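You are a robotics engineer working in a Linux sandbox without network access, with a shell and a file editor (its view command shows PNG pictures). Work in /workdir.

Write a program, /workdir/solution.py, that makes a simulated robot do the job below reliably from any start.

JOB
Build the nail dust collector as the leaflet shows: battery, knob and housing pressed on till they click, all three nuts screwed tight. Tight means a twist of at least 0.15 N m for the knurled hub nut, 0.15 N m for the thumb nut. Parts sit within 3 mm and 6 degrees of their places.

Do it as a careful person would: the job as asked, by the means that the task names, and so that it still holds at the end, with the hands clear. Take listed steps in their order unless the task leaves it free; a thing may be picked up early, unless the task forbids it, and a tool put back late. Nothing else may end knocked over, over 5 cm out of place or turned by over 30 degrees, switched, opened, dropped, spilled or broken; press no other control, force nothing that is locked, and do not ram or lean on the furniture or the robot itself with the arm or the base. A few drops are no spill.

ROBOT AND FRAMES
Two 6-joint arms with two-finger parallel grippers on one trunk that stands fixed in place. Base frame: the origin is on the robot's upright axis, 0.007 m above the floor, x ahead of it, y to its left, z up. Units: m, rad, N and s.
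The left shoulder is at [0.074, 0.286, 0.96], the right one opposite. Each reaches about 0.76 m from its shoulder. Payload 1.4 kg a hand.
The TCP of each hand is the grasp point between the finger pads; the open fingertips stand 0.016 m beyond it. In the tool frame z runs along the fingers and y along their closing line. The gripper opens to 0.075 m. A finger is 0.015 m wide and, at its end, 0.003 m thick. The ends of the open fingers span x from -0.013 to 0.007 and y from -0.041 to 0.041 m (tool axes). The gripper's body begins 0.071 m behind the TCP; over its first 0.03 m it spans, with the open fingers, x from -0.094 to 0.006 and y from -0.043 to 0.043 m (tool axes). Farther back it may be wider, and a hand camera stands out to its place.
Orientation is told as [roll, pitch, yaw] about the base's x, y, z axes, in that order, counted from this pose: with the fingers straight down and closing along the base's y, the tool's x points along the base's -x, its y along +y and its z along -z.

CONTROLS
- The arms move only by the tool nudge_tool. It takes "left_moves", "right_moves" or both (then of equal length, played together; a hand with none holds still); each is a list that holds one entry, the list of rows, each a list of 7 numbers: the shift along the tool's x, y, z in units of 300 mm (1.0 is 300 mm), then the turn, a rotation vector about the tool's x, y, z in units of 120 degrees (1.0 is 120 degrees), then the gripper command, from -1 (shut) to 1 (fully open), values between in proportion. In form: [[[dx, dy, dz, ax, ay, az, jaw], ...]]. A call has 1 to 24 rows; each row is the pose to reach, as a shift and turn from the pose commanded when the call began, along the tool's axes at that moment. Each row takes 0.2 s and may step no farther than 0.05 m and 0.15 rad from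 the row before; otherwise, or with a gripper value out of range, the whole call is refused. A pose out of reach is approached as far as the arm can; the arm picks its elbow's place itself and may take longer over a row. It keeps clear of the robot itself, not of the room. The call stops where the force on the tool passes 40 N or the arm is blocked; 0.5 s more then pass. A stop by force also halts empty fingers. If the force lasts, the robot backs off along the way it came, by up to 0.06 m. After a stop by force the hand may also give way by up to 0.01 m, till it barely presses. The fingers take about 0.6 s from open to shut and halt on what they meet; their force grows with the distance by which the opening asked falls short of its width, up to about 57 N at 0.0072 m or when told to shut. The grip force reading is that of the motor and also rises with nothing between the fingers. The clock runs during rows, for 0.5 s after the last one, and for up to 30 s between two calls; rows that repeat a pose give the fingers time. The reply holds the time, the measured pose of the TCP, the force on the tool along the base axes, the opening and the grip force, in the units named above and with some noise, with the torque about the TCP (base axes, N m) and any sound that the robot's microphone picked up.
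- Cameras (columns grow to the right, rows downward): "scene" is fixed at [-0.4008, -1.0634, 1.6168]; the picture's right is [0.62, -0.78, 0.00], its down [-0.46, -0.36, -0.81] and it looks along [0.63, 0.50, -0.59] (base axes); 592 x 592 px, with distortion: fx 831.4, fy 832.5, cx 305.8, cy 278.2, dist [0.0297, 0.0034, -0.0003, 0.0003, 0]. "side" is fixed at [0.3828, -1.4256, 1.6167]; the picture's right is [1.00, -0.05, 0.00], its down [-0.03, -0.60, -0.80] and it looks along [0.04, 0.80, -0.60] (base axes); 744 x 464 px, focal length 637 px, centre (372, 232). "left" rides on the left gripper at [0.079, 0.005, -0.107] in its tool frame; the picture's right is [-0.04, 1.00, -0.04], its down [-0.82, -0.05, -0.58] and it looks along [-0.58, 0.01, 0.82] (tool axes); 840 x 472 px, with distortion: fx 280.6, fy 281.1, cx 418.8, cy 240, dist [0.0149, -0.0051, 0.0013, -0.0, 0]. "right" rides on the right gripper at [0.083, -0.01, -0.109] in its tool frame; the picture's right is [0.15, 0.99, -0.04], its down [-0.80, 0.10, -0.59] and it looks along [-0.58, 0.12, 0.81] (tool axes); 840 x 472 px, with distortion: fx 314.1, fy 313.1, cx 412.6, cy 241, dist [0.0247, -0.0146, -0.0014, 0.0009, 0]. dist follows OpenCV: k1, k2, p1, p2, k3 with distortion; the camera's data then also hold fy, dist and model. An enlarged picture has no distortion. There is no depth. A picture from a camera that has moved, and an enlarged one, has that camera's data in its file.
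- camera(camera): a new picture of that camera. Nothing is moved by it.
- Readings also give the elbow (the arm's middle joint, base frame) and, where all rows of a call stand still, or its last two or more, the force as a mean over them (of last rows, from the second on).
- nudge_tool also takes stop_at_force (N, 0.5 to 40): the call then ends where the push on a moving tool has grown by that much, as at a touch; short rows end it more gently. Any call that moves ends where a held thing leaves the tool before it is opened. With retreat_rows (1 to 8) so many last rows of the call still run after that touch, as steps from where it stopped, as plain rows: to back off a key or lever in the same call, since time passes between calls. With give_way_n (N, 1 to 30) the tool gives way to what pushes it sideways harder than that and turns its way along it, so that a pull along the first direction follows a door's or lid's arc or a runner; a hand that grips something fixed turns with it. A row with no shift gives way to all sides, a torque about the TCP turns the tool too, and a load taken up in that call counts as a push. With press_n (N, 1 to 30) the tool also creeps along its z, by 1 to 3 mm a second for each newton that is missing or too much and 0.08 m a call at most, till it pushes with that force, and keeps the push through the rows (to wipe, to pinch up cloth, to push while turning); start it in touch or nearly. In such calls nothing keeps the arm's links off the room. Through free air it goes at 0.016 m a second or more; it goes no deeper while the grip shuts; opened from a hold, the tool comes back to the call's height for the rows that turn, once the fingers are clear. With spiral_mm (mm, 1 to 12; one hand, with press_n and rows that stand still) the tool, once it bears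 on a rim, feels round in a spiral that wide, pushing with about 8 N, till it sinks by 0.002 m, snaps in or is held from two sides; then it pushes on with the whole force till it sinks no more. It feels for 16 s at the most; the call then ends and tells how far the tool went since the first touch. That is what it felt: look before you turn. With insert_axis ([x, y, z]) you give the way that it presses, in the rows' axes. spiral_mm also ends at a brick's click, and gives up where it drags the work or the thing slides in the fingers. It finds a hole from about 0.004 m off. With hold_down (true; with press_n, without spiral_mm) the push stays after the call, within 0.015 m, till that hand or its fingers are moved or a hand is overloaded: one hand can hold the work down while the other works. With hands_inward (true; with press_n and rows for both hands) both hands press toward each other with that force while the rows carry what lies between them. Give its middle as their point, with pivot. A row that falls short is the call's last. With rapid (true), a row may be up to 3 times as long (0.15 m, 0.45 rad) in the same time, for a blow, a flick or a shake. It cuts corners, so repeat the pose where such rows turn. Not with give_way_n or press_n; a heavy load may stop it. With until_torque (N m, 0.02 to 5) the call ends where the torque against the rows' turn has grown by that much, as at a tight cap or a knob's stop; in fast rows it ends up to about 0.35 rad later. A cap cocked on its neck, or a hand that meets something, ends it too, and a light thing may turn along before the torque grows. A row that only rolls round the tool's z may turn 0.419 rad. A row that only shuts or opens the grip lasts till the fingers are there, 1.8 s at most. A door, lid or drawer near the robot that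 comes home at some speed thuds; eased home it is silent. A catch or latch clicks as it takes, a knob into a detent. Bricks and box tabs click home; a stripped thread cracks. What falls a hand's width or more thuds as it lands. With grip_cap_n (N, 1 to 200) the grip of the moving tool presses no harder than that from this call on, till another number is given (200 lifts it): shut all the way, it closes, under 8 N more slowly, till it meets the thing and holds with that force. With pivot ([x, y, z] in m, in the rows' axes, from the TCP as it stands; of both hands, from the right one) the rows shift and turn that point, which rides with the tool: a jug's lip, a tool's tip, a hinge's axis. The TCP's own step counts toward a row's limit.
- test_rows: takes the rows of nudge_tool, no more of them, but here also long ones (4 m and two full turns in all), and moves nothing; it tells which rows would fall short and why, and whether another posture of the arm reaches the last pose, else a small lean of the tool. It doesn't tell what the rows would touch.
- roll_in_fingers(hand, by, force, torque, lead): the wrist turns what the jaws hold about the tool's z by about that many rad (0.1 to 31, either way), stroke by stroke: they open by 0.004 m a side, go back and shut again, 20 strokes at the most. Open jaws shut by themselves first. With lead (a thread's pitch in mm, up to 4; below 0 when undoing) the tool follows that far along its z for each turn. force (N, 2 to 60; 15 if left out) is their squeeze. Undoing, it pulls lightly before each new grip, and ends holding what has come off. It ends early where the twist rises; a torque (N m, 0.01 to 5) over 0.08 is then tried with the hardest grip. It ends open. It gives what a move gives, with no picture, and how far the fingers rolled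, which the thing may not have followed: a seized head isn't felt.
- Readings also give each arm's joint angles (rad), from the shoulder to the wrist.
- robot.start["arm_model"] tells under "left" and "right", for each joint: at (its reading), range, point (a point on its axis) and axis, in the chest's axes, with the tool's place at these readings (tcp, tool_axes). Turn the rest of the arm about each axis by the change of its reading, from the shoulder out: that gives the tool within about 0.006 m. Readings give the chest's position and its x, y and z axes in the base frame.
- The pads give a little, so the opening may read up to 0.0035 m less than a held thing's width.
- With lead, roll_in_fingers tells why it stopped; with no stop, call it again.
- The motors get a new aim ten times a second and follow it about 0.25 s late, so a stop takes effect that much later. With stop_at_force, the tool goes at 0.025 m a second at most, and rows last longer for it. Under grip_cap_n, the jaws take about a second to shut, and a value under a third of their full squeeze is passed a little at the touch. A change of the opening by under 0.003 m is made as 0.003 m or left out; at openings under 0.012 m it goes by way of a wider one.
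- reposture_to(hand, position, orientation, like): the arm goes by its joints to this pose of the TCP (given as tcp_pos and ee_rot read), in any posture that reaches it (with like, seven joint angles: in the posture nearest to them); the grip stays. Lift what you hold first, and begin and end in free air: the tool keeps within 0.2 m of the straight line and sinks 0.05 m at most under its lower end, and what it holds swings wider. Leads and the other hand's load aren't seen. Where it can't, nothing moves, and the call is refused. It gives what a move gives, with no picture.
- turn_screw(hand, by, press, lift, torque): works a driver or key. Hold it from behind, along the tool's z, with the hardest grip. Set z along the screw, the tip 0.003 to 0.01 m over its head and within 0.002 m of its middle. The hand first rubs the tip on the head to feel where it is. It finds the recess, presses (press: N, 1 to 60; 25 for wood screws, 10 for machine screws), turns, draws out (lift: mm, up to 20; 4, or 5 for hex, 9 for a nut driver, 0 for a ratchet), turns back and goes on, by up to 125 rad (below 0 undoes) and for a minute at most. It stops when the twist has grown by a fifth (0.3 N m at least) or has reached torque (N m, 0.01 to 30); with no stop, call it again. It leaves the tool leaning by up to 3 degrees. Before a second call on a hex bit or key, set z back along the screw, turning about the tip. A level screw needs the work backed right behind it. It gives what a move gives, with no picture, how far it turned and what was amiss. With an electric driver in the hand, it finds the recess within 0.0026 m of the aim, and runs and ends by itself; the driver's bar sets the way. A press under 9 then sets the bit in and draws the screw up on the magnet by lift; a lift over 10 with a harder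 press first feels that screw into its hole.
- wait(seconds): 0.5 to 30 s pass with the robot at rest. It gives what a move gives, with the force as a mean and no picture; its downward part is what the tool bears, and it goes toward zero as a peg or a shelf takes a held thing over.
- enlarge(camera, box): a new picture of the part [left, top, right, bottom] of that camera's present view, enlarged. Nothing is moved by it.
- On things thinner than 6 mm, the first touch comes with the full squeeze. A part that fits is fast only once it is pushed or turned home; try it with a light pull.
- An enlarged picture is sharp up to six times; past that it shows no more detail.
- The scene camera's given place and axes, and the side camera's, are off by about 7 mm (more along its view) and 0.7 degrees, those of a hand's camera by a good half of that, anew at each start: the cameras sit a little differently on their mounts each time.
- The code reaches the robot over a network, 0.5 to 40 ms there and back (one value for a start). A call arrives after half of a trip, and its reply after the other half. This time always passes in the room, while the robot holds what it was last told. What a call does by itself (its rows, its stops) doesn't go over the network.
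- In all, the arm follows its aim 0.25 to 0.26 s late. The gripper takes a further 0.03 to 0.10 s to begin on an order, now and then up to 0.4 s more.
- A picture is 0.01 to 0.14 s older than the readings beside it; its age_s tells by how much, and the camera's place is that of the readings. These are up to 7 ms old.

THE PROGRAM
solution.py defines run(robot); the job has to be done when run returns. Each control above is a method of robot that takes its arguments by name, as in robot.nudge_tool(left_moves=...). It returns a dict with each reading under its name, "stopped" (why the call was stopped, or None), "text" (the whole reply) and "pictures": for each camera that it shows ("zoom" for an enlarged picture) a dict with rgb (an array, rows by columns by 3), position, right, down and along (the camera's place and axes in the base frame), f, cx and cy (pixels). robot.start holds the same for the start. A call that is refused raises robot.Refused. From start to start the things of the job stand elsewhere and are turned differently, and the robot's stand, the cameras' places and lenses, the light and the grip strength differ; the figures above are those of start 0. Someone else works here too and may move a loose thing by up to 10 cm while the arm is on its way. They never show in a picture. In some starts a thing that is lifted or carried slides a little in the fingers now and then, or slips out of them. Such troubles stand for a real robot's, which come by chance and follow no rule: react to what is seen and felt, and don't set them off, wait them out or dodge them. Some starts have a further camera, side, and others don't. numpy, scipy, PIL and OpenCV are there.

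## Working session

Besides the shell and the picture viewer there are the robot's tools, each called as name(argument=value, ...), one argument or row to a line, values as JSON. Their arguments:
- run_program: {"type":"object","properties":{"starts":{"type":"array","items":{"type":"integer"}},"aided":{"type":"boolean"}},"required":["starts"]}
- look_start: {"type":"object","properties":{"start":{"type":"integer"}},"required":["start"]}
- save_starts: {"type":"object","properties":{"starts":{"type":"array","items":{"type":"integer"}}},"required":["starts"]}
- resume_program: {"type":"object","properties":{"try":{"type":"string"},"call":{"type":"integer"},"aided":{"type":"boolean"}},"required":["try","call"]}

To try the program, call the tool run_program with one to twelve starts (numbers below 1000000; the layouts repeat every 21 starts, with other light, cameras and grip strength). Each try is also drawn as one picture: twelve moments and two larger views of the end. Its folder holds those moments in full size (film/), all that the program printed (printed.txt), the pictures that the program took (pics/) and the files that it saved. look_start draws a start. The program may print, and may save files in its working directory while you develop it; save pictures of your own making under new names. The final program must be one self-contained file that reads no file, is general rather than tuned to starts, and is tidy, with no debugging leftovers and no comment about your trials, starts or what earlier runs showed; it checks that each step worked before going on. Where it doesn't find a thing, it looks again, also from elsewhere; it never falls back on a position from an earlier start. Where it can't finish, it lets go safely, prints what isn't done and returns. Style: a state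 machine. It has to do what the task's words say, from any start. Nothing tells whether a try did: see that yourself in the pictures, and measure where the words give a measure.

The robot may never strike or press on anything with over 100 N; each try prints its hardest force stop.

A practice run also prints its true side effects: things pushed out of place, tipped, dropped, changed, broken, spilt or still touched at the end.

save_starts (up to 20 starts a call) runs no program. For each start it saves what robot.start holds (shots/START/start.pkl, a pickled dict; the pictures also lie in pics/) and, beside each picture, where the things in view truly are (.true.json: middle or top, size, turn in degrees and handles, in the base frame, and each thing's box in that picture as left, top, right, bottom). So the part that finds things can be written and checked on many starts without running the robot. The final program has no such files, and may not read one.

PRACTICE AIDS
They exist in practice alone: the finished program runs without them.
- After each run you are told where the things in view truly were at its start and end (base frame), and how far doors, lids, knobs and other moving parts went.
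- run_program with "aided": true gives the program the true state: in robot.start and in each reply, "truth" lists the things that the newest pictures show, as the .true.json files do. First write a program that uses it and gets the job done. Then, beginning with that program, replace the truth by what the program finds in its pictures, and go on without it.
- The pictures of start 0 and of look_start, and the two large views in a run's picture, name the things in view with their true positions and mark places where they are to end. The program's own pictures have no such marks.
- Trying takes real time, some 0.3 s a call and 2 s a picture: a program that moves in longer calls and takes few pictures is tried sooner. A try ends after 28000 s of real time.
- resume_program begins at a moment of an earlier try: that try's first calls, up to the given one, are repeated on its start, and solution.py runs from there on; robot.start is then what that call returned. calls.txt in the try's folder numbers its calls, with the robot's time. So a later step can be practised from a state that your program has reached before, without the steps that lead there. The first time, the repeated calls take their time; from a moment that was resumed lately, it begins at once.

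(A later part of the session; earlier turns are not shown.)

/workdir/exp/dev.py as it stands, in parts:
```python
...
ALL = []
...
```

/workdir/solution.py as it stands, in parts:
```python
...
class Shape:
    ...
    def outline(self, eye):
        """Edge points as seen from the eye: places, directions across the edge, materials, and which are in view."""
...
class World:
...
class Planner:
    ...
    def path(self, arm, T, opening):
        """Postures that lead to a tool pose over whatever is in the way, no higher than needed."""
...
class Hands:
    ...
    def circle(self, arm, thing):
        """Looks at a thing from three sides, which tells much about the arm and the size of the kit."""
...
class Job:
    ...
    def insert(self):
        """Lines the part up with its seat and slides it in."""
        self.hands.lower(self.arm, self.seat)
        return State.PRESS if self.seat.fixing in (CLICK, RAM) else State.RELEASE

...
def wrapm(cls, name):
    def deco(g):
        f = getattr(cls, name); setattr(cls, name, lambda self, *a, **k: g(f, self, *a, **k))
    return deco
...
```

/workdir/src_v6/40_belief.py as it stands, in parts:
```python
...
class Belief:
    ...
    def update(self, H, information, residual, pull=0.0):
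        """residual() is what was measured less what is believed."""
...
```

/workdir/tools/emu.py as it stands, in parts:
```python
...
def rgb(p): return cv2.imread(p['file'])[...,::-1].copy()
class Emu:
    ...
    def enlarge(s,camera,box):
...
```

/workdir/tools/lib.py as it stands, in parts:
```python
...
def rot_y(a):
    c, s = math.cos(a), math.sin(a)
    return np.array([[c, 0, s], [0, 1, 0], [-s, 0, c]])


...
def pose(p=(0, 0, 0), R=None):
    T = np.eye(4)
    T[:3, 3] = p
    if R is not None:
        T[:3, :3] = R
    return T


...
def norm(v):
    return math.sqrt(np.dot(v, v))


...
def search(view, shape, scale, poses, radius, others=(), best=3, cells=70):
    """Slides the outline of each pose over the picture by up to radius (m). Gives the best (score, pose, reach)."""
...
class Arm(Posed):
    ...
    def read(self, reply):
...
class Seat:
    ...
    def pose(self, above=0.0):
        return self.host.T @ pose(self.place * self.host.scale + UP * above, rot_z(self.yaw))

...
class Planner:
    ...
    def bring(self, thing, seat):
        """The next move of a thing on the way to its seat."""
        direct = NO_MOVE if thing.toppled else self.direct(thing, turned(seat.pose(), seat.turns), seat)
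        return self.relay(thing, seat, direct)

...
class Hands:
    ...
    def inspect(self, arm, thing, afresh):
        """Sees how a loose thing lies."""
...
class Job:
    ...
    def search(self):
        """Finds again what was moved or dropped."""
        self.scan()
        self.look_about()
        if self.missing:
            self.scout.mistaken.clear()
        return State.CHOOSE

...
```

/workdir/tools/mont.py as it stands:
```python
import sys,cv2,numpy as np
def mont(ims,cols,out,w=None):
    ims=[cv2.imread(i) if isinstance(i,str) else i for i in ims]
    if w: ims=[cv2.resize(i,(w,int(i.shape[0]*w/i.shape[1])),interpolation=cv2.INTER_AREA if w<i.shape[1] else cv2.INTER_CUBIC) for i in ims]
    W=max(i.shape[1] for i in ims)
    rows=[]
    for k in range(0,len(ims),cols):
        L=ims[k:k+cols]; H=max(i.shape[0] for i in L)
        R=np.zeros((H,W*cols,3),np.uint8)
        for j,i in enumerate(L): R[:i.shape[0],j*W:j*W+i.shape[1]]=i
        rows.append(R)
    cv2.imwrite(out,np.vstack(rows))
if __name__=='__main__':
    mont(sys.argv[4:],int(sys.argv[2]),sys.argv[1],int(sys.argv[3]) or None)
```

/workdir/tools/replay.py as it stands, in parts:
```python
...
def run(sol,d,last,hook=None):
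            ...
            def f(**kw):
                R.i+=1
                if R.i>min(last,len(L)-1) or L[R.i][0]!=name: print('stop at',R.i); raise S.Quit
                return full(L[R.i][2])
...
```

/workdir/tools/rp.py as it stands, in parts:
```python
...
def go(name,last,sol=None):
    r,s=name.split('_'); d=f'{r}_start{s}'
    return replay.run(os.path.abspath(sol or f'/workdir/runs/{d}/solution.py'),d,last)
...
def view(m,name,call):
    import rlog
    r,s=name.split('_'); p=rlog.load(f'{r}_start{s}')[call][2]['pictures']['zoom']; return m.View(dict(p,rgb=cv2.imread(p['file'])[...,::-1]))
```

View /tmp/m.png

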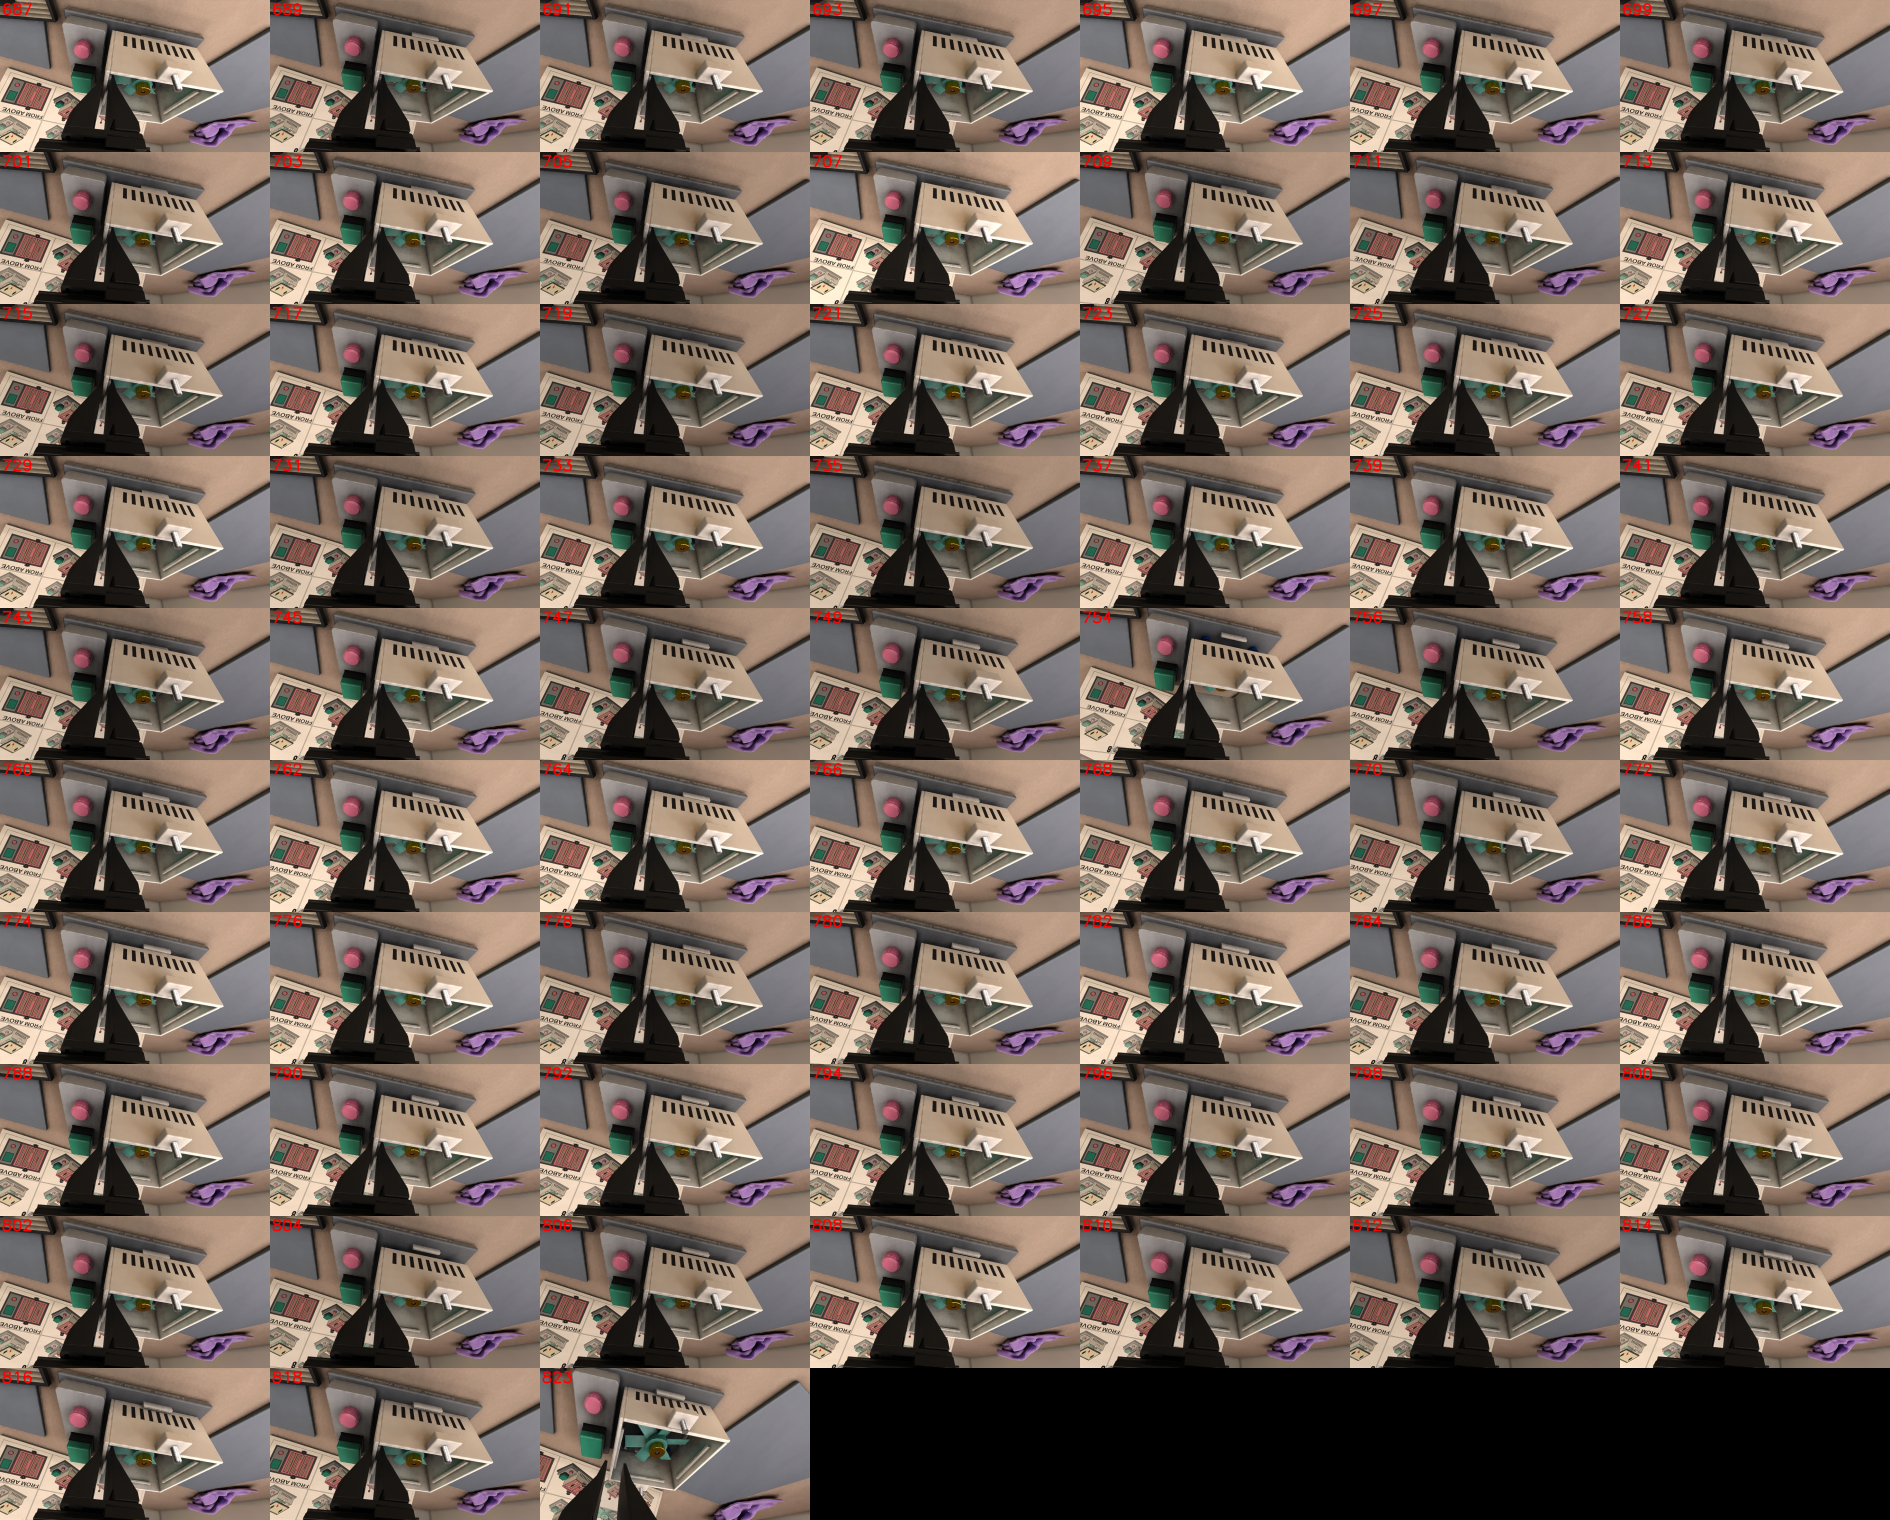

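```bash
cd /workdir && n=$(grep -n "STATE carry housing housing.*seat" runs/040_start335/my.txt | head -1 | sed 's/.*\[\([0-9]*\) p.*/\1/'); ./lg 040_335 $((n-12)) $((n+22)) 'sight|held|fit|exam|STATE' | cut -c1-130; python tools/plain.py 039_335 5 380 list 640 700 | cut -d']' -f1 | tr '\n' ';'; grep -n -A22 "def housing_shape" src/25_parts.py; grep -n -A28 "def chassis_shape" src/25_parts.py
```

```text
623 p222  sight r housing ok 0.86 sh 0.75 su 3 [-4.5 -0.6 2.1 0.1 3.2 7.7] err [0.3 10.6 2.6] tilt 1/0 
625 p223  sight r housing ok 0.85 sh 0.74 su 3 [2.9 1.1 -2.4 -4. -4.1 -3.9] err [-2.7 11.7 3.8] tilt 1/0 
625 p223  STATE grasp housing 
627 p224  sight r housing ok 0.80 sh 0.70 su 6 [-1.9 -0.3 2.1 0.3 1.8 4.6] err [-0.9 11.4 2.6] tilt 1/0 
629 p225  sight r housing ok 0.81 sh 0.70 su 7 [-2.6 -1.8 1. 1.8 0. 5.4] err [0. 10.7 2.3] tilt 1/0 
631 p226  sight r housing ok 0.80 sh 0.70 su 2 [-0.8 -0.7 0.4 1.3 0.2 1.5] err [0.3 10.5 2.1] tilt 1/0 
635 p227  sight r housing ok 0.77 sh 0.69 su 2 [-1. 0.6 -1.3 -17.7 3.7 7.3] err [2.2 8.7 2.7] tilt 1/1 
635 p227  STATE carry housing housing right cost 0.4 seat r 0.58 tilt 13 w 8 
636 p227  STATE insert housing 
637 p228  sight r chassis ok 0.55 sh 0.38 su 1 [-0.6 1.2 0.1 -2.6 -0.9 -5.1] err [5.7 8.1 -1.2] tilt 0/0 
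637 p228  held housing ok 0.76/0.77 err [5.2 7.7 -0.] tilt 1/1 
637 p228  fit [0.5 -5. 29.2 -13.1 -3.8 -12.6] lag [2. 3. 0.5] F [1.3 -0.8 -1.4] 
639 p229  sight r chassis ok 0.51 sh 0.30 su 3 [-1.1 0.2 0.2 -1.5 -1.3 6.3] err [6.3 7.9 -1.3] tilt 0/0 
639 p229  held housing ok 0.77/0.77 err [4.6 8. 0.3] tilt 0/1 
639 p229  fit [-1.7 -0.2 11.6 -7. -2.8 6.7] lag [2.7 3.1 0.8] F [-2. -0.7 -1.9] 
641 p230  sight r chassis ok 0.47 sh 0.32 su 2 [0. -1. 0.2 0.1 -0. 2.4] err [6.3 7.4 -1.3] tilt 0/0 
641 p230  held housing ok 0.77/0.77 err [4.1 7.7 -0.2] tilt 0/0 
641 p230  fit [-0.3 2.6 12.1 6.3 -2.1 8.3] lag [2.2 2.1 1.3] F [-1.7 -0.3 -1.2] 
643 p231  sight r chassis ok 0.49 sh 0.32 su 1 [-0.7 -0.3 0.1 -0.4 -1.4 1.8] err [6.5 7.2 -1.3] tilt 0/0 
643 p231  held housing ok 0.77/0.77 err [4.2 7.1 0.7] tilt 0/0 
643 p231  fit [-0.4 2.1 13. 3.5 -1. 4.4] lag [1.9 1.3 1.8] F [-0.5 -0.4 -2.4] 
645 p232  sight r chassis ok 0.49 sh 0.31 su 3 [-0.6 -1.4 0. -0.1 -1.6 3.] err [6.5 6.5 -1.3] tilt 0/0 
645 p232  held housing ok 0.76/0.77 err [4.1 6.4 0.8] tilt 0/0 
645 p232  fit [-0.7 2. 14.1 2.4 1.5 4.4] lag [1.9 1.1 2.9] F [0.5 0.5 -2.7] 
647 p233  sight r chassis ok 0.48 sh 0.32 su 0 [-0.1 0.3 -0. -1. -0.3 0.4] err [6.5 6.5 -1.3] tilt 0/0 
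647 p233  held housing ok 0.77/0.77 err [4. 6.5 -0.2] tilt 0/0 
647 p233  fit [-0.7 -0. 17.1 -0.5 2.7 -1.7] lag [2.8 1.2 2.5] F [-0.3 -0.1 -2.3] 
649 p234  sight r chassis ok 0.49 sh 0.32 su 1 [0.3 0.1 0.1 -0.7 0.6 0.1] err [6.4 6.5 -1.3] tilt 0/0 
649 p234  held housing ok 0.77/0.77 err [4.3 6.6 0.2] tilt 0/0 
649 p234  fit [0.8 0.1 16.5 -0.6 -0.2 -2.2] lag [2.2 1. 0.2] F [0.5 0.8 -0.6] 
651 p235  sight r chassis ok 0.47 sh 0.31 su 0 [-0. -0.2 0.1 0. -0. 0.7] err [6.4 6.4 -1.3] tilt 0/0 
651 p235  held housing ok 0.77/0.77 err [4.3 6.4 0.4] tilt 0/0 
651 p235  fit [0.8 0. 13.6 -0.2 -0.8 -2.4] lag [2. 1.1 0.2] F [-0.2 1.1 -0.5] 
653 p236  sight r chassis ok 0.52 sh 0.30 su 2 [-0.5 -0.5 0.1 0.4 -0. 2.5] err [6.8 6.2 -1.3] tilt 0/0 
653 p236  held housing ok 0.78/0.77 err [5.1 6.3 0.] tilt 0/0 
653 p236  fit [-1.1 0.1 10.3 -0.6 2.3 -0.5] lag [2.9 1.3 0.4] F [-1.5 -1.3 -0.5] 
655 p237  sight r chassis ok 0.48 sh 0.28 su 1 [0.1 0.1 0.1 -0.4 0.4 0.1] err [6.8 6.1 -1.3] tilt 0/0 
655 p237  held housing ok 0.78/0.77 err [4.8 6. -0.4] tilt 0/0 
655 p237  fit [-1.4 -0.1 7.9 -1.1 4.3 -0.7] lag [3.9 1.3 -0.2] F [-0.9 0.4 -0.9] 
657 p238  sight r chassis ok 0.50 sh 0.27 su 2 [-0.4 -0.6 0.2 0.2 -0.4 1.9] err [7.1 5.9 -1.3] tilt 0/0 
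657 p238  held housing ok 0.78/0.77 err [4.7 6.2 0.3] tilt 1/0 
657 p238  fit [-2. 0.3 3.7 -0.9 7.7 1.3] lag [4.6 1.5 0.8] F [-0.5 0.1 -1.2] 
641 811.7 [0.4045, -0.2512, 0.9074;643 812.9 [0.4046, -0.2507, 0.9088;645 814.3 [0.4041, -0.2486, 0.9093;647 815.8 [0.4038, -0.2486, 0.9102;649 817.2 [0.4043, -0.2487, 0.9117;651 818.7 [0.4052, -0.2483, 0.9101;653 820.3 [0.405, -0.2483, 0.9089;655 821.6 [0.4047, -0.249, 0.9078;657 822.5 [0.4051, -0.2493, 0.9085;659 823.9 [0.4042, -0.2495, 0.9096;661 825.3 [0.404, -0.2495, 0.9104;663 826.6 [0.4059, -0.2495, 0.9118;665 828.1 [0.4048, -0.2491, 0.9098;667 829.6 [0.405, -0.249, 0.9089;669 831.2 [0.4045, -0.2489, 0.9084;671 832.1 [0.4048, -0.2489, 0.9093;673 833.5 [0.4059, -0.2494, 0.9103;675 834.9 [0.4043, -0.2488, 0.91;677 836.2 [0.4049, -0.2484, 0.9108;679 837.7 [0.4046, -0.249, 0.9096;681 839.2 [0.4044, -0.2492, 0.9088;683 840.6 [0.4042, -0.2497, 0.9075;685 841.8 [0.4045, -0.2501, 0.9081;687 843.1 [0.4039, -0.2477, 0.9092;689 844.5 [0.4059, -0.2484, 0.9112;691 846.1 [0.4054, -0.2481, 0.9113;693 847.6 [0.405, -0.2479, 0.9087;695 849.1 [0.4047, -0.2477, 0.908;697 850.5 [0.4044, -0.2483, 0.9069;699 851.8 [0.4042, -0.2486, 0.9059;36:def housing_shape():
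37-    s = Shape(3)
38-    for k, place in enumerate(quarter_turns()):
39-        s.box((58, 62), span(62), (0, 72), GREY, 0.5, "yz" if k % 2 else "y", place)
40-        s.box((54, 58), span(40), (59, 62), GREY, 0.0, "", place)
41-        for i in range(-4, 5):
42-            s.patch((-28.4, -6.7), span(2.4, 11.05 * i), 62, BLACK, place @ pose(R=rot_y(math.pi / 2)))
43-    for k in (-1, 1):
44-        s.box(span(12), (k * 61, k * 80), (62, 72), GREY, 1.0)
45-        s.pin(0, k * STUD_Y, (72, 88.7))
46-    return s.done()
47-
48-
49-def filter_shape():
50-    s = Shape(2.5)
51-    for place in quarter_turns():
52-        s.box((53.3, 57.3), span(57.3), (0, 10), BLACK, 0.6, "y", place)
53-    s.box(span(53.3), span(53.3), (0, 8), WHITE, edges="")
54-    for k in (-1, 1):
55-        s.box(span(1.4, k * 35), span(16), (0, 26), BLACK, 0.6)
56-    return s.done()
57-
58-
17:def chassis_shape():
18-    s = Shape(2.5)
19-    s.box(span(94), span(64), (0, 2), SLATE, edges="")
20-    s.box(span(100), span(70), (1, PLATE_TOP - 0.1), SLATE, 3.4)
21-    s.box((41, 95.3), span(58.9), (PLATE_TOP - 0.5, POD_TOP), GREY, 0.4, edges="y")
22-    s.box((46.15, 90.15), span(64.05), (PLATE_TOP - 0.5, POD_TOP), GREY, 0.4, edges="x")
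23-    for x, y in itertools.product((46.15, 90.15), span(58.9)):
24-        s.cylinder(x, y, (PLATE_TOP, POD_TOP), 5.15, GREY, edges="z")
25-    s.patch((49.8, 85.4), (2.4, 48.4), POD_TOP, HOLE)
26-    s.pin(*KNOB_SHAFT, (POD_TOP, 43.7))
27-    for place in quarter_turns(FAN_X):
28-        s.pin(*apply(place, (POST, POST, 0))[:2], (PLATE_TOP, 33.75))
29-        foot, shoulder, ridge = (apply(place, rectangle(span(x, 55.55), span(y), z))
30-                                 for x, y, z in ((2.12, 19.85, PLATE_TOP), (2.12, 19.85, 17.5), (0.97, 19.1, 20.75)))
31-        s.prism(foot, shoulder, WHITE, edges="bz")
32-        s.prism(shoulder, ridge, WHITE, edges="tz")
33-    return s.done()
34-
35-
36-def housing_shape():
37-    s = Shape(3)
38-    for k, place in enumerate(quarter_turns()):
39-        s.box((58, 62), span(62), (0, 72), GREY, 0.5, "yz" if k % 2 else "y", place)
40-        s.box((54, 58), span(40), (59, 62), GREY, 0.0, "", place)
41-        for i in range(-4, 5):
42-            s.patch((-28.4, -6.7), span(2.4, 11.05 * i), 62, BLACK, place @ pose(R=rot_y(math.pi / 2)))
43-    for k in (-1, 1):
44-        s.box(span(12), (k * 61, k * 80), (62, 72), GREY, 1.0)
45-        s.pin(0, k * STUD_Y, (72, 88.7))
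```

```bash
cd /workdir && export OMP_NUM_THREADS=1 && cat > tools/one.py <<'EOF'
"""one.py RUN_START call...: the fits of those calls with occlusion, green where matched"""
import sys; sys.path.insert(0,'/workdir/tools')
import replay,cv2,numpy as np,os
from mont import mont
r,s=sys.argv[1].split('_'); d=f'{r}_start{s}'; calls=list(map(int,sys.argv[2:])); ims={}
def hook(S):
    @S.wrapm(S.World,'sight')
    def _(f,self,camera,view,thing,*a):
        ok=f(self,camera,view,thing,*a); F=S.World.last
        if S.REC.n in calls and F and F.count:
            im=ims.setdefault(S.REC.n,cv2.resize(view.rgb[...,::-1].astype(np.uint8),None,fx=2,fy=2,interpolation=cv2.INTER_CUBIC))
            for u,m in zip(F.outline.uv,F.matched): cv2.circle(im,tuple(((u*2+.5)*16).astype(int).tolist()),22,(0,int(255*m),int(255*(1-m))),-1,cv2.LINE_AA,4)
        return ok
replay.run(f'/workdir/runs/{d}/solution.py',d,max(calls),hook)
mont([i[:620,300:1500] for i in ims.values()],1,'/tmp/m.png')
EOF
python tools/one.py 040_335 641 657
```

```text
stop at 658
quit
```

View /tmp/m.png

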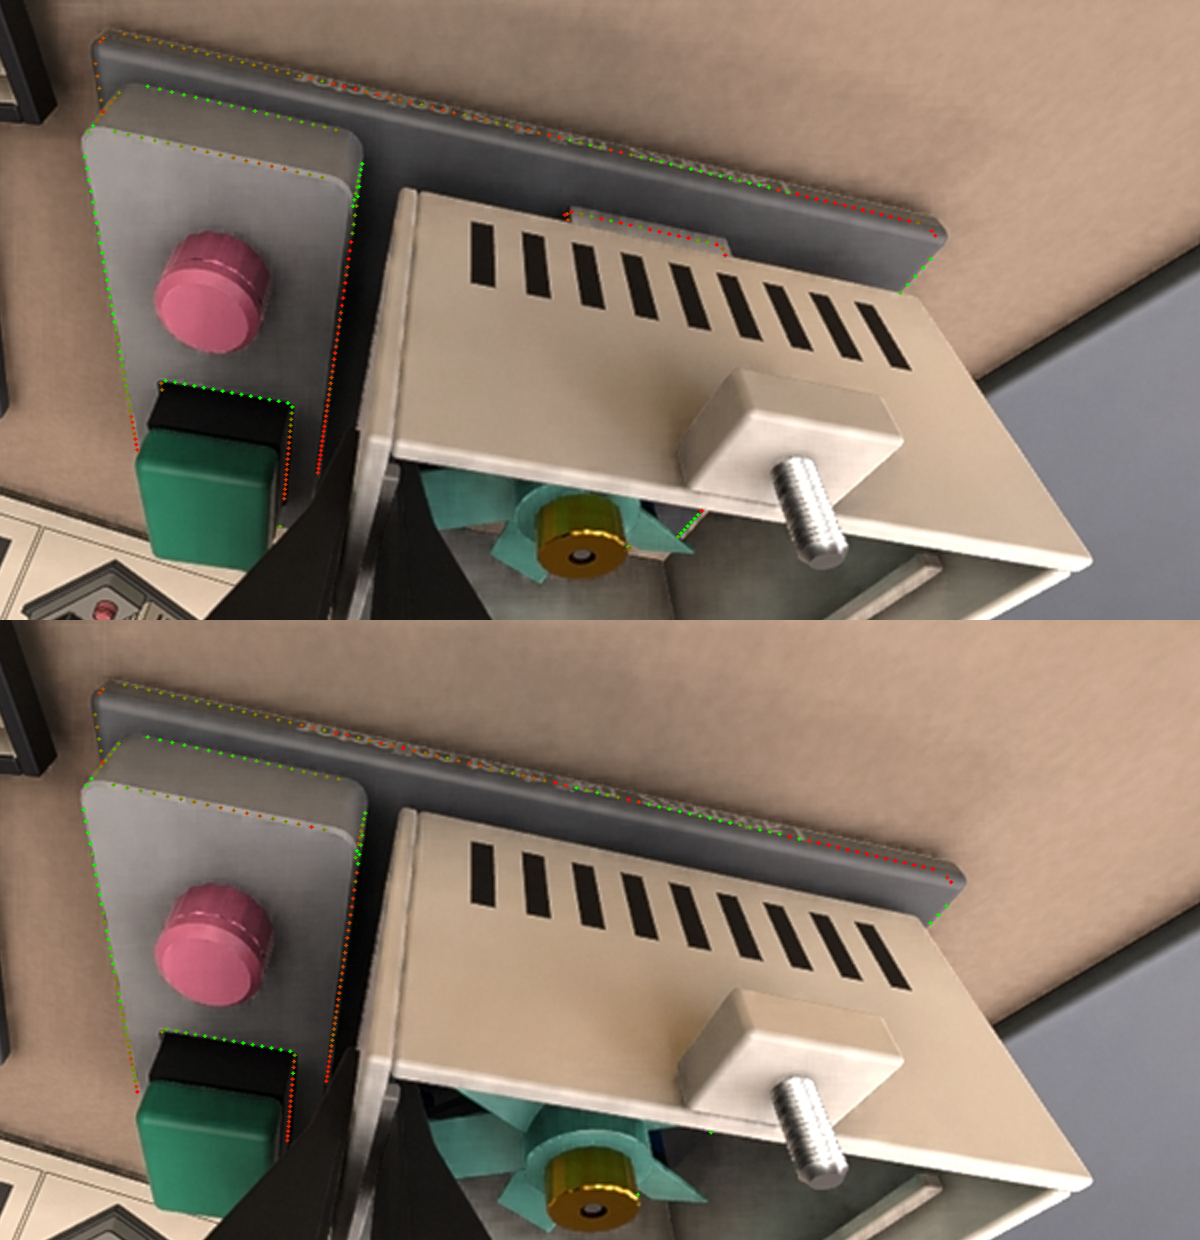

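```bash
cd /workdir && cat > /tmp/st.py <<'EOF'
import glob,re,sys,numpy as np
def arr(s): return np.array([float(x) for x in re.findall(r'-?\d+\.?\d*',s)])
H=[];N=[]
for f in sorted(glob.glob('/workdir/runs/0[234]*/my.txt')):
    if int(f.split('/')[-2][:3])<25: continue
    L=open(f).read().split('\n'); name=f.split('/')[-2].replace('start','')
    for i,l in enumerate(L):
        m=re.search(r'STATE insert (housing|hub nut|thumb nut)',l)
        if not m: continue
        seg=[]
        for x in L[i+1:]:
            if 'STATE' in x: break
            seg.append(x)
        fits=[arr(x.split('fit')[1]) for x in seg if '   fit' in x]
        if m[1]=='housing':
            sc=[float(x.split('chassis')[1].split()[1]) for x in seg if 'sight' in x and 'chassis' in x]
            ec=[arr(x.split('err')[1])[:3] for x in seg if 'chassis' in x and 'err' in x]; eh=[arr(x.split('err')[1])[:3] for x in seg if 'held housing' in x and 'err' in x]
            if ec and eh: H.append((np.linalg.norm((ec[-1]-eh[-1])[:2]),name,len(fits),np.median(sc)))
        elif fits: N.append((len(fits),m[1],name,l.split()[0],' '.join('%.1f/%.0f'%(a[2],a[-1]) for a in fits[1:16])))
print(len(H)); print('; '.join('%.1f %s n%d %.2f'%h for h in sorted(H)[::-1][:25]))
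print('scores',np.percentile([h[3] for h in H],[0,10,25,50,90]).round(2),'n',np.percentile([h[2] for h in H],[50,75,90,100]))
for k in('hub nut','thumb nut'):
    X=sorted([n for n in N if n[1]==k])[::-1]; print(k,len(X),[x[0] for x in X[:30]])
    for x in X[:9]: print(*x[2:])
EOF
python /tmp/st.py; cat > solution.py <<'EOF'
def run(robot):
    s=robot.start; print(s.get('right_contact_force'),s.get('right_gripper_width'),s.get('heard'))
    r=robot.enlarge(camera='right',box=[0,0,840,472])
    print([(t['name'],t['centre'],t['tilt']) for t in r['truth'] if t['name'] in('fan motor','impeller','knurled hub nut')])
EOF
```

```text
57
3.5 026_294 n37 0.50; 2.7 038_315 n36 0.50; 2.6 040_335 n15 0.49; 2.4 034_266 n8 0.60; 2.2 034_266 n11 0.57; 2.1 034_269 n6 0.55; 2.0 038_325 n7 0.62; 1.9 026_231 n10 0.60; 1.9 026_237 n8 0.62; 1.7 040_357 n8 0.57; 1.7 025_245 n11 0.61; 1.7 038_327 n9 0.57; 1.7 035_288 n11 0.50; 1.6 025_232 n8 0.57; 1.6 025_235 n6 0.68; 1.4 025_239 n8 0.62; 1.3 025_251 n10 0.57; 1.2 038_328 n18 0.57; 1.2 034_271 n27 0.50; 1.2 034_272 n6 0.65; 1.2 034_253 n10 0.65; 1.2 026_247 n8 0.61; 1.1 038_329 n10 0.62; 1.1 026_243 n7 0.53; 1.1 035_272 n19 0.63
scores [0.49 0.52 0.57 0.61 0.77] n [ 9.  11.  18.4 49. ]
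hub nut 69 [25, 15, 14, 13, 13, 12, 11, 11, 10, 10, 9, 9, 9, 9, 9, 9, 9, 8, 8, 8, 8, 8, 8, 8, 8, 8, 7, 7, 7, 7]
038_336 [537 12.7/-1 14.9/-1 13.5/-0 12.3/6 13.7/-1 12.4/2 12.2/9 12.4/-0 13.7/-0 12.3/1 12.2/7 12.6/0 12.3/2 12.0/6 12.1/11
038_329 [522 12.3/-0 16.5/-1 14.0/-0 11.5/-0 10.9/-1 10.9/6 13.3/-0 12.3/-0 15.7/0 10.6/-1 10.6/1 6.3/4 6.0/4 5.8/8
038_342 [451 10.1/3 11.5/-0 14.9/-1 12.1/-1 10.0/-1 10.0/5 9.8/7 13.0/-0 11.4/-1 9.3/0 6.0/1 4.5/6 4.1/8
028_309 [423 12.5/-0 13.4/-1 13.1/-1 17.2/-0 15.0/0 12.7/0 10.1/-0 8.7/1 4.4/4 4.2/6 4.1/5 4.2/12
025_235 [421 13.0/-0 13.3/-1 13.7/-2 14.6/-1 15.6/0 15.0/-1 13.1/-0 11.4/0 8.6/1 4.4/1 4.1/4 4.0/10
026_237 [415 12.1/-0 12.5/0 12.7/-0 15.2/-1 15.0/0 11.6/1 7.7/-1 4.2/1 3.2/5 3.4/2 3.5/10
034_261 [465 11.2/-0 14.0/-0 12.2/-0 16.0/-1 13.2/-1 10.2/2 7.5/0 5.6/4 5.5/6 5.5/9
028_305 [427 12.1/-0 12.5/0 13.7/-1 16.9/-1 15.8/1 11.3/-0 9.7/0 6.5/1 5.9/5 5.7/7
035_291 [490 14.0/1 12.7/0 11.1/-1 12.1/-0 10.0/0 8.5/0 6.4/4 6.2/4 5.9/8
thumb nut 137 [38, 26, 25, 22, 21, 21, 18, 15, 15, 14, 14, 14, 13, 13, 13, 12, 12, 12, 12, 12, 12, 11, 11, 11, 11, 10, 10, 10, 10, 10]
038_332 [975 14.1/0 11.9/0 10.9/2 10.6/6 9.5/-1 16.3/-2 13.6/-0 17.8/-0 17.6/-0 16.8/0 13.5/0 11.6/2 11.3/6 11.3/7 9.7/-0
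028_303 [876 15.1/-0 11.7/-0 11.4/2 11.0/6 10.8/-1 14.8/0 13.3/-0 13.1/-1 14.3/0 12.7/1 11.6/3 11.4/4 10.9/6 7.5/-1 16.3/-1
038_332 [805 16.1/0 12.0/-0 11.0/5 10.8/6 10.8/13 11.9/-0 11.7/-0 14.8/-0 12.9/1 10.3/5 9.9/5 9.9/13 11.8/0 11.3/-1 14.0/-1
028_309 [766 18.1/1 14.6/0 11.8/-0 11.0/0 11.1/7 11.9/-0 14.8/-0 13.0/0 11.1/-0 11.1/6 10.9/8 10.8/-1 17.7/-0 14.7/1 16.1/-1
034_267 [944 10.7/1 16.2/-1 25.8/-0 24.1/-1 17.4/-1 23.8/-1 20.0/0 16.9/1 14.6/0 12.9/1 10.7/5 10.5/6 10.2/8 10.5/1 14.0/0
025_244 [827 16.2/0 14.1/-1 17.2/-0 17.1/1 15.7/1 15.0/0 13.1/1 12.7/4 13.1/11 13.3/1 15.1/-0 16.4/0 22.8/-1 19.9/0 15.9/-1
034_269 [914 14.6/-0 13.9/0 11.1/0 10.8/4 10.7/8 12.1/-1 12.9/-1 15.0/0 12.0/0 13.4/-0 12.8/0 10.9/1 8.1/1 5.3/4 4.9/2
038_324 [759 18.9/1 15.2/0 11.5/-0 11.7/1 11.4/6 11.3/4 11.4/8 12.4/0 13.1/-0 10.4/1 6.3/3 6.2/3 5.9/5 5.7/9
034_269 [765 14.5/-1 14.3/-1 12.3/-0 11.3/1 9.3/1 9.2/8 11.9/-1 14.2/0 11.0/0 8.5/0 3.6/-1 3.1/6 2.9/4 2.9/13
```

resume_program(
  try="039_start357",
  call=578,
  aided=true,
)

```text
start 357: the program ran to its end; ended at 622 s after 1 calls; force stops 0; side effects: dust hub nut is still touched; picture: runs/041_start357/film.png
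truly, at the start (base frame, m): collector chassis middle [0.565, -0.288, 0.754], turned -107.0 degrees; fan damper middle [0.756, -0.055, 0.739], turned -82.0 degrees; fan damper middle [0.556, 0.006, 0.746], turned -6.0 degrees; fan damper middle [0.554, 0.148, 0.739], turned -147.0 degrees; fan damper middle [0.421, -0.034, 0.739], turned -46.0 degrees; fan motor middle [0.448, -0.166, 0.76], turned 7.0 degrees; impeller middle [0.632, -0.132, 0.749], turned 14.0 degrees; pleated filter middle [0.545, -0.539, 0.753], turned 84.0 degrees; top grille middle [0.481, -0.704, 0.749], turned 137.0 degrees; battery pack middle [0.378, -0.294, 0.75], turned 25.0 degrees; speed knob middle [0.327, -0.73, 0.741], turned 180.0 degrees; knurled hub nut middle [0.431, -0.337, 0.739], turned -26.0 degrees; fan housing middle [0.661, 0.008, 0.784], turned 86.0 degrees; thumb nut middle [0.334, -0.645, 0.747], turned -168.0 degrees; thumb nut middle [0.35, -0.396, 0.739], turned 42.0 degrees; filter board middle [0.474, -0.575, 0.737], turned -110.0 degrees
truly, at the end (base frame, m): collector chassis middle [0.469, -0.302, 0.754], turned -108.0 degrees; fan damper middle [0.502, -0.325, 0.75], turned -88.0 degrees; fan damper middle [0.525, -0.251, 0.75], turned -10.0 degrees; fan damper middle [0.429, -0.302, 0.75], turned -161.0 degrees; fan damper middle [0.452, -0.228, 0.75], turned -56.0 degrees; fan motor middle [0.477, -0.277, 0.778], turned 72.0 degrees; impeller middle [0.476, -0.277, 0.781], turned 26.0 degrees; pleated filter middle [0.545, -0.539, 0.753], turned 84.0 degrees; top grille middle [0.481, -0.704, 0.749], turned 137.0 degrees; battery pack middle [0.472, -0.372, 0.773], turned 72.0 degrees; speed knob middle [0.416, -0.354, 0.774], turned -120.0 degrees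; knurled hub nut middle [0.476, -0.276, 0.804], turned -24.0 degrees; fan housing middle [0.569, 0.04, 0.784], turned 74.0 degrees; thumb nut middle [0.334, -0.645, 0.747], turned -168.0 degrees; thumb nut middle [0.35, -0.396, 0.739], turned 42.0 degrees; fan board middle [0.592, -0.03, 0.737], turned -106.0 degrees
[-0.1, 0.8, 0.2] 0.0185 None
[('fan motor', [0.477, -0.277, 0.778], 0), ('impeller', [0.476, -0.277, 0.781], 0), ('knurled hub nut', [0.476, -0.276, 0.804], 3)]
```

```bash
cd /workdir && ./b && diff -r src src_v6 && cat > tools/cache.py <<'EOF'
"""cache.py RUN_DIR...: the program's state at the start of each INSERT, to /workdir/cache"""
import sys,os,pickle; sys.path.insert(0,'/workdir/tools')
import replay
sys.setrecursionlimit(10000); os.makedirs('/workdir/cache',exist_ok=True)
for d in sys.argv[1:]:
    def hook(S):
        @S.wrapm(S.Job,'insert')
        def _(f,J):
            names={id(v):k for k,v in S.__dict__.items() if isinstance(v,S.Kind) or isinstance(v,type) and v.__module__=='sol'}
            names.update({id(v.shape):k+'.shape' for k,v in S.__dict__.items() if isinstance(v,S.Kind)}); names[id(S.REC)]='REC'; names[id(J.errand)]='None'
            if J.troubled: names[id(J.troubled)]='None'
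            class P(pickle.Pickler):
                def persistent_id(s,o): return names.get(id(o))
            for t in J.world.things: t.__dict__.pop('still',None)
            S.ALL.clear(); n=S.REC.n; tmp=f'/workdir/cache/{d}.tmp'; k=J.seats.index(J.seat)
            with open(tmp,'wb') as o: P(o).dump(J)
            try: return f(J)
            finally: os.rename(tmp,f'/workdir/cache/{d}-{k}-{n}-{S.REC.n}.pkl')
    replay.run(f'/workdir/runs/{d}/solution.py',d,10**6,hook)
EOF
export OMP_NUM_THREADS=1; ls runs | grep -E "^(034|035|038|040)_" | sort -r | nohup xargs -P 2 -n 1 python tools/cache.py > /tmp/cache.log 2>&1 &
sleep 1; cat src/40_belief.py
```

```text
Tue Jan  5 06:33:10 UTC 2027


# ---------------------------------------------------------------- what is believed about all poses

class Belief:
    """One error-state Kalman filter for the arms' faults, the cameras' mounts, the kit's size and all poses."""
    SIZE = 200

    def __init__(self):
        self.P = np.zeros((self.SIZE, self.SIZE))
        self.members, self.used, self.scale = [], 0, 1.0
        self.states = self.enlist(self, [0.05])

    def enlist(self, member, sigmas):
        states = self.used + np.arange(len(sigmas))
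        self.P[states, states] = np.square(sigmas)
        self.members.append(member)
        self.used += len(sigmas)
        return states

    def correct(self, change):
        self.scale *= math.exp(change[0])

    def update(self, H, information, residual, pull=0.0):
        """residual() is what was measured less what is believed."""
        PH = self.P @ H.T
        gain = PH @ np.linalg.inv(np.eye(len(H)) + information @ H @ PH)
        done = np.zeros(self.SIZE)
        for _ in range(2):
            change = gain @ (information @ (residual() + H @ done) + pull) - done
            done += change
            for member in self.members:
                member.correct(change[member.states])
        self.P -= gain @ information @ PH.T
        self.P = (self.P + self.P.T) / 2


class Posed:
    """Something with a pose T, and a jacobian that tells how the filter's state nudges it."""
    scaled = False

    def seen_from(self, other):
        return inv(other.T) @ self.T

    def jacobian_from(self, other):
        T = other.T
        return twice(T[:3, :3].T) @ (self.jacobian() - lever(self.T[:3, 3] - T[:3, 3]) @ other.jacobian())


class Frame(Posed):
    """An uncertain pose that rides on a parent, or stands in the base frame."""

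    def __init__(self, belief, parent, local, sigmas):
        self.belief, self.parent, self.local = belief, parent, local
        self.states = belief.enlist(self, sigmas)

    @property
    def T(self):
        return self.parent.T @ self.local if self.parent else self.local

    def correct(self, change):
        self.local = nudged(self.local, change)

    def jacobian(self):
        J, R = np.zeros((6, Belief.SIZE)), np.eye(3)
        if self.parent:
            R = self.parent.T[:3, :3]
            J = lever(R @ self.local[:3, 3]) @ self.parent.jacobian()
        J[:, self.states] = twice(R)
        return J

    def attach(self, parent):
        H, P = self.jacobian_from(parent), self.belief.P
        self.local, self.parent = self.seen_from(parent), parent
        P[self.states] = H @ P
        P[:, self.states] = P @ H.T

    def loosen(self, sigmas, pivot=None):
        """It may have moved by so much: along its parent's axes, or along and about those of a pose on its parent."""
        L = np.eye(6) if pivot is None else lever(self.local[:3, 3] - pivot[:3, 3]) @ twice(pivot[:3, :3])
        self.belief.P[np.ix_(self.states, self.states)] += L @ np.diag(sigmas ** 2) @ L.T

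    def put(self, parent, T, sigmas):
        self.parent, self.local = parent, inv(parent.T) @ T
        self.belief.P[self.states] = self.belief.P[:, self.states] = 0.0
        self.loosen(sigmas)

    def pin(self, local, sigmas):
        """Takes it as measured that the frame has this pose on its parent."""
        self.belief.update(self.jacobian_from(self.parent), np.diag(sigmas ** -2.0), lambda: gap(local, self.local))


def camera_pose(picture):
    U, _, V = np.linalg.svd(np.array([picture["right"], picture["down"], picture["along"]]).T)
    return pose(picture["position"], U @ V)


class Camera(Frame):
    def __init__(self, belief, name, picture, arm=None):
        self.name, self.whole = name, View(picture)
        self.given = inv(arm.reading) @ camera_pose(picture) if arm else camera_pose(picture)
        super().__init__(belief, arm, self.given, spread(5, 0.4) if arm else spread(9, 0.7))
```

```bash
cd /workdir && export OMP_NUM_THREADS=1 && cat > /tmp/t339.py <<'EOF'
import sys; sys.path.insert(0,'/workdir/tools')
import rp,numpy as np,time
S=rp.go('040_339',99); J=S.JOB; w=J.world; arm=J.arm; b=arm.load; L0=b.local.copy()
def trial():
    for a in (-25,-18,-12,-6,0,6,12):
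        for dz in (0,-4):
            b.local=S.pose(S.PINCH+np.array([0,0,dz*1e-3]),S.rot_y(a*S.DEG))@S.pose(-S.PINCH)@L0; t=time.time()
            m=J.planner.bring(b,J.seat); print((a,dz,round(float(m.cost),1),round(time.time()-t,1)),end=' ')
    print()
trial()
import inspect,textwrap
src=textwrap.dedent(inspect.getsource(S.Planner.relay)).replace('[:3000]','[:None if arm.load else 3000]'); d={}; exec(src,S.__dict__,d); S.Planner.relay=d['relay']
trial()
EOF
python /tmp/t339.py
```

```text
stop at 100
quit
(-25, 0, inf, 0.6) (-25, -4, inf, 0.5) (-18, 0, inf, 0.6) (-18, -4, inf, 0.6) (-12, 0, inf, 0.6) (-12, -4, inf, 0.6) (-6, 0, inf, 0.5) (-6, -4, inf, 0.7) (0, 0, 21.6, 1.1) (0, -4, 22.3, 1.1) (6, 0, 17.8, 0.5) (6, -4, 18.0, 0.7) (12, 0, 17.4, 0.5) (12, -4, 17.4, 0.5) 
(-25, 0, inf, 0.5) (-25, -4, inf, 0.5) (-18, 0, inf, 0.7) (-18, -4, inf, 0.6) (-12, 0, inf, 0.5) (-12, -4, inf, 0.4) (-6, 0, inf, 0.6) (-6, -4, inf, 0.5) (0, 0, 21.6, 1.2) (0, -4, 22.3, 1.3) (6, 0, 17.8, 0.6) (6, -4, 18.0, 0.6) (12, 0, 17.4, 0.6) (12, -4, 17.4, 0.5) 
```

```bash
cd /workdir && tail -5 /tmp/cache.log; ls cache | wc -l; ps aux | grep cache.py | head; wc -l src/*.py
```

```text
The dust collector is built.
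The dust collector is built.
CARRY: the right arm was stopped: stopped in row 5 (right hand): the held thing left the tool; the commanded pose is now the measured one
The dust collector is built.
The dust collector is built.
121
agent    18101  0.0  0.0   3528  2372 ?        S    06:33   0:00 xargs -P 2 -n 1 python tools/cache.py
agent    18275  0.0  0.0   4324  2660 ?        S    06:41   0:00 grep cache.py
   125 src/00_geometry.py
    43 src/10_arm.py
   166 src/20_shape.py
    27 src/22_hand.py
   123 src/25_parts.py
   225 src/30_vision.py
   102 src/40_belief.py
   154 src/45_motion.py
   170 src/50_kit.py
   184 src/55_world.py
   179 src/57_scout.py
   371 src/60_plan.py
   287 src/70_hands.py
   341 src/80_job.py
  2497 total
```

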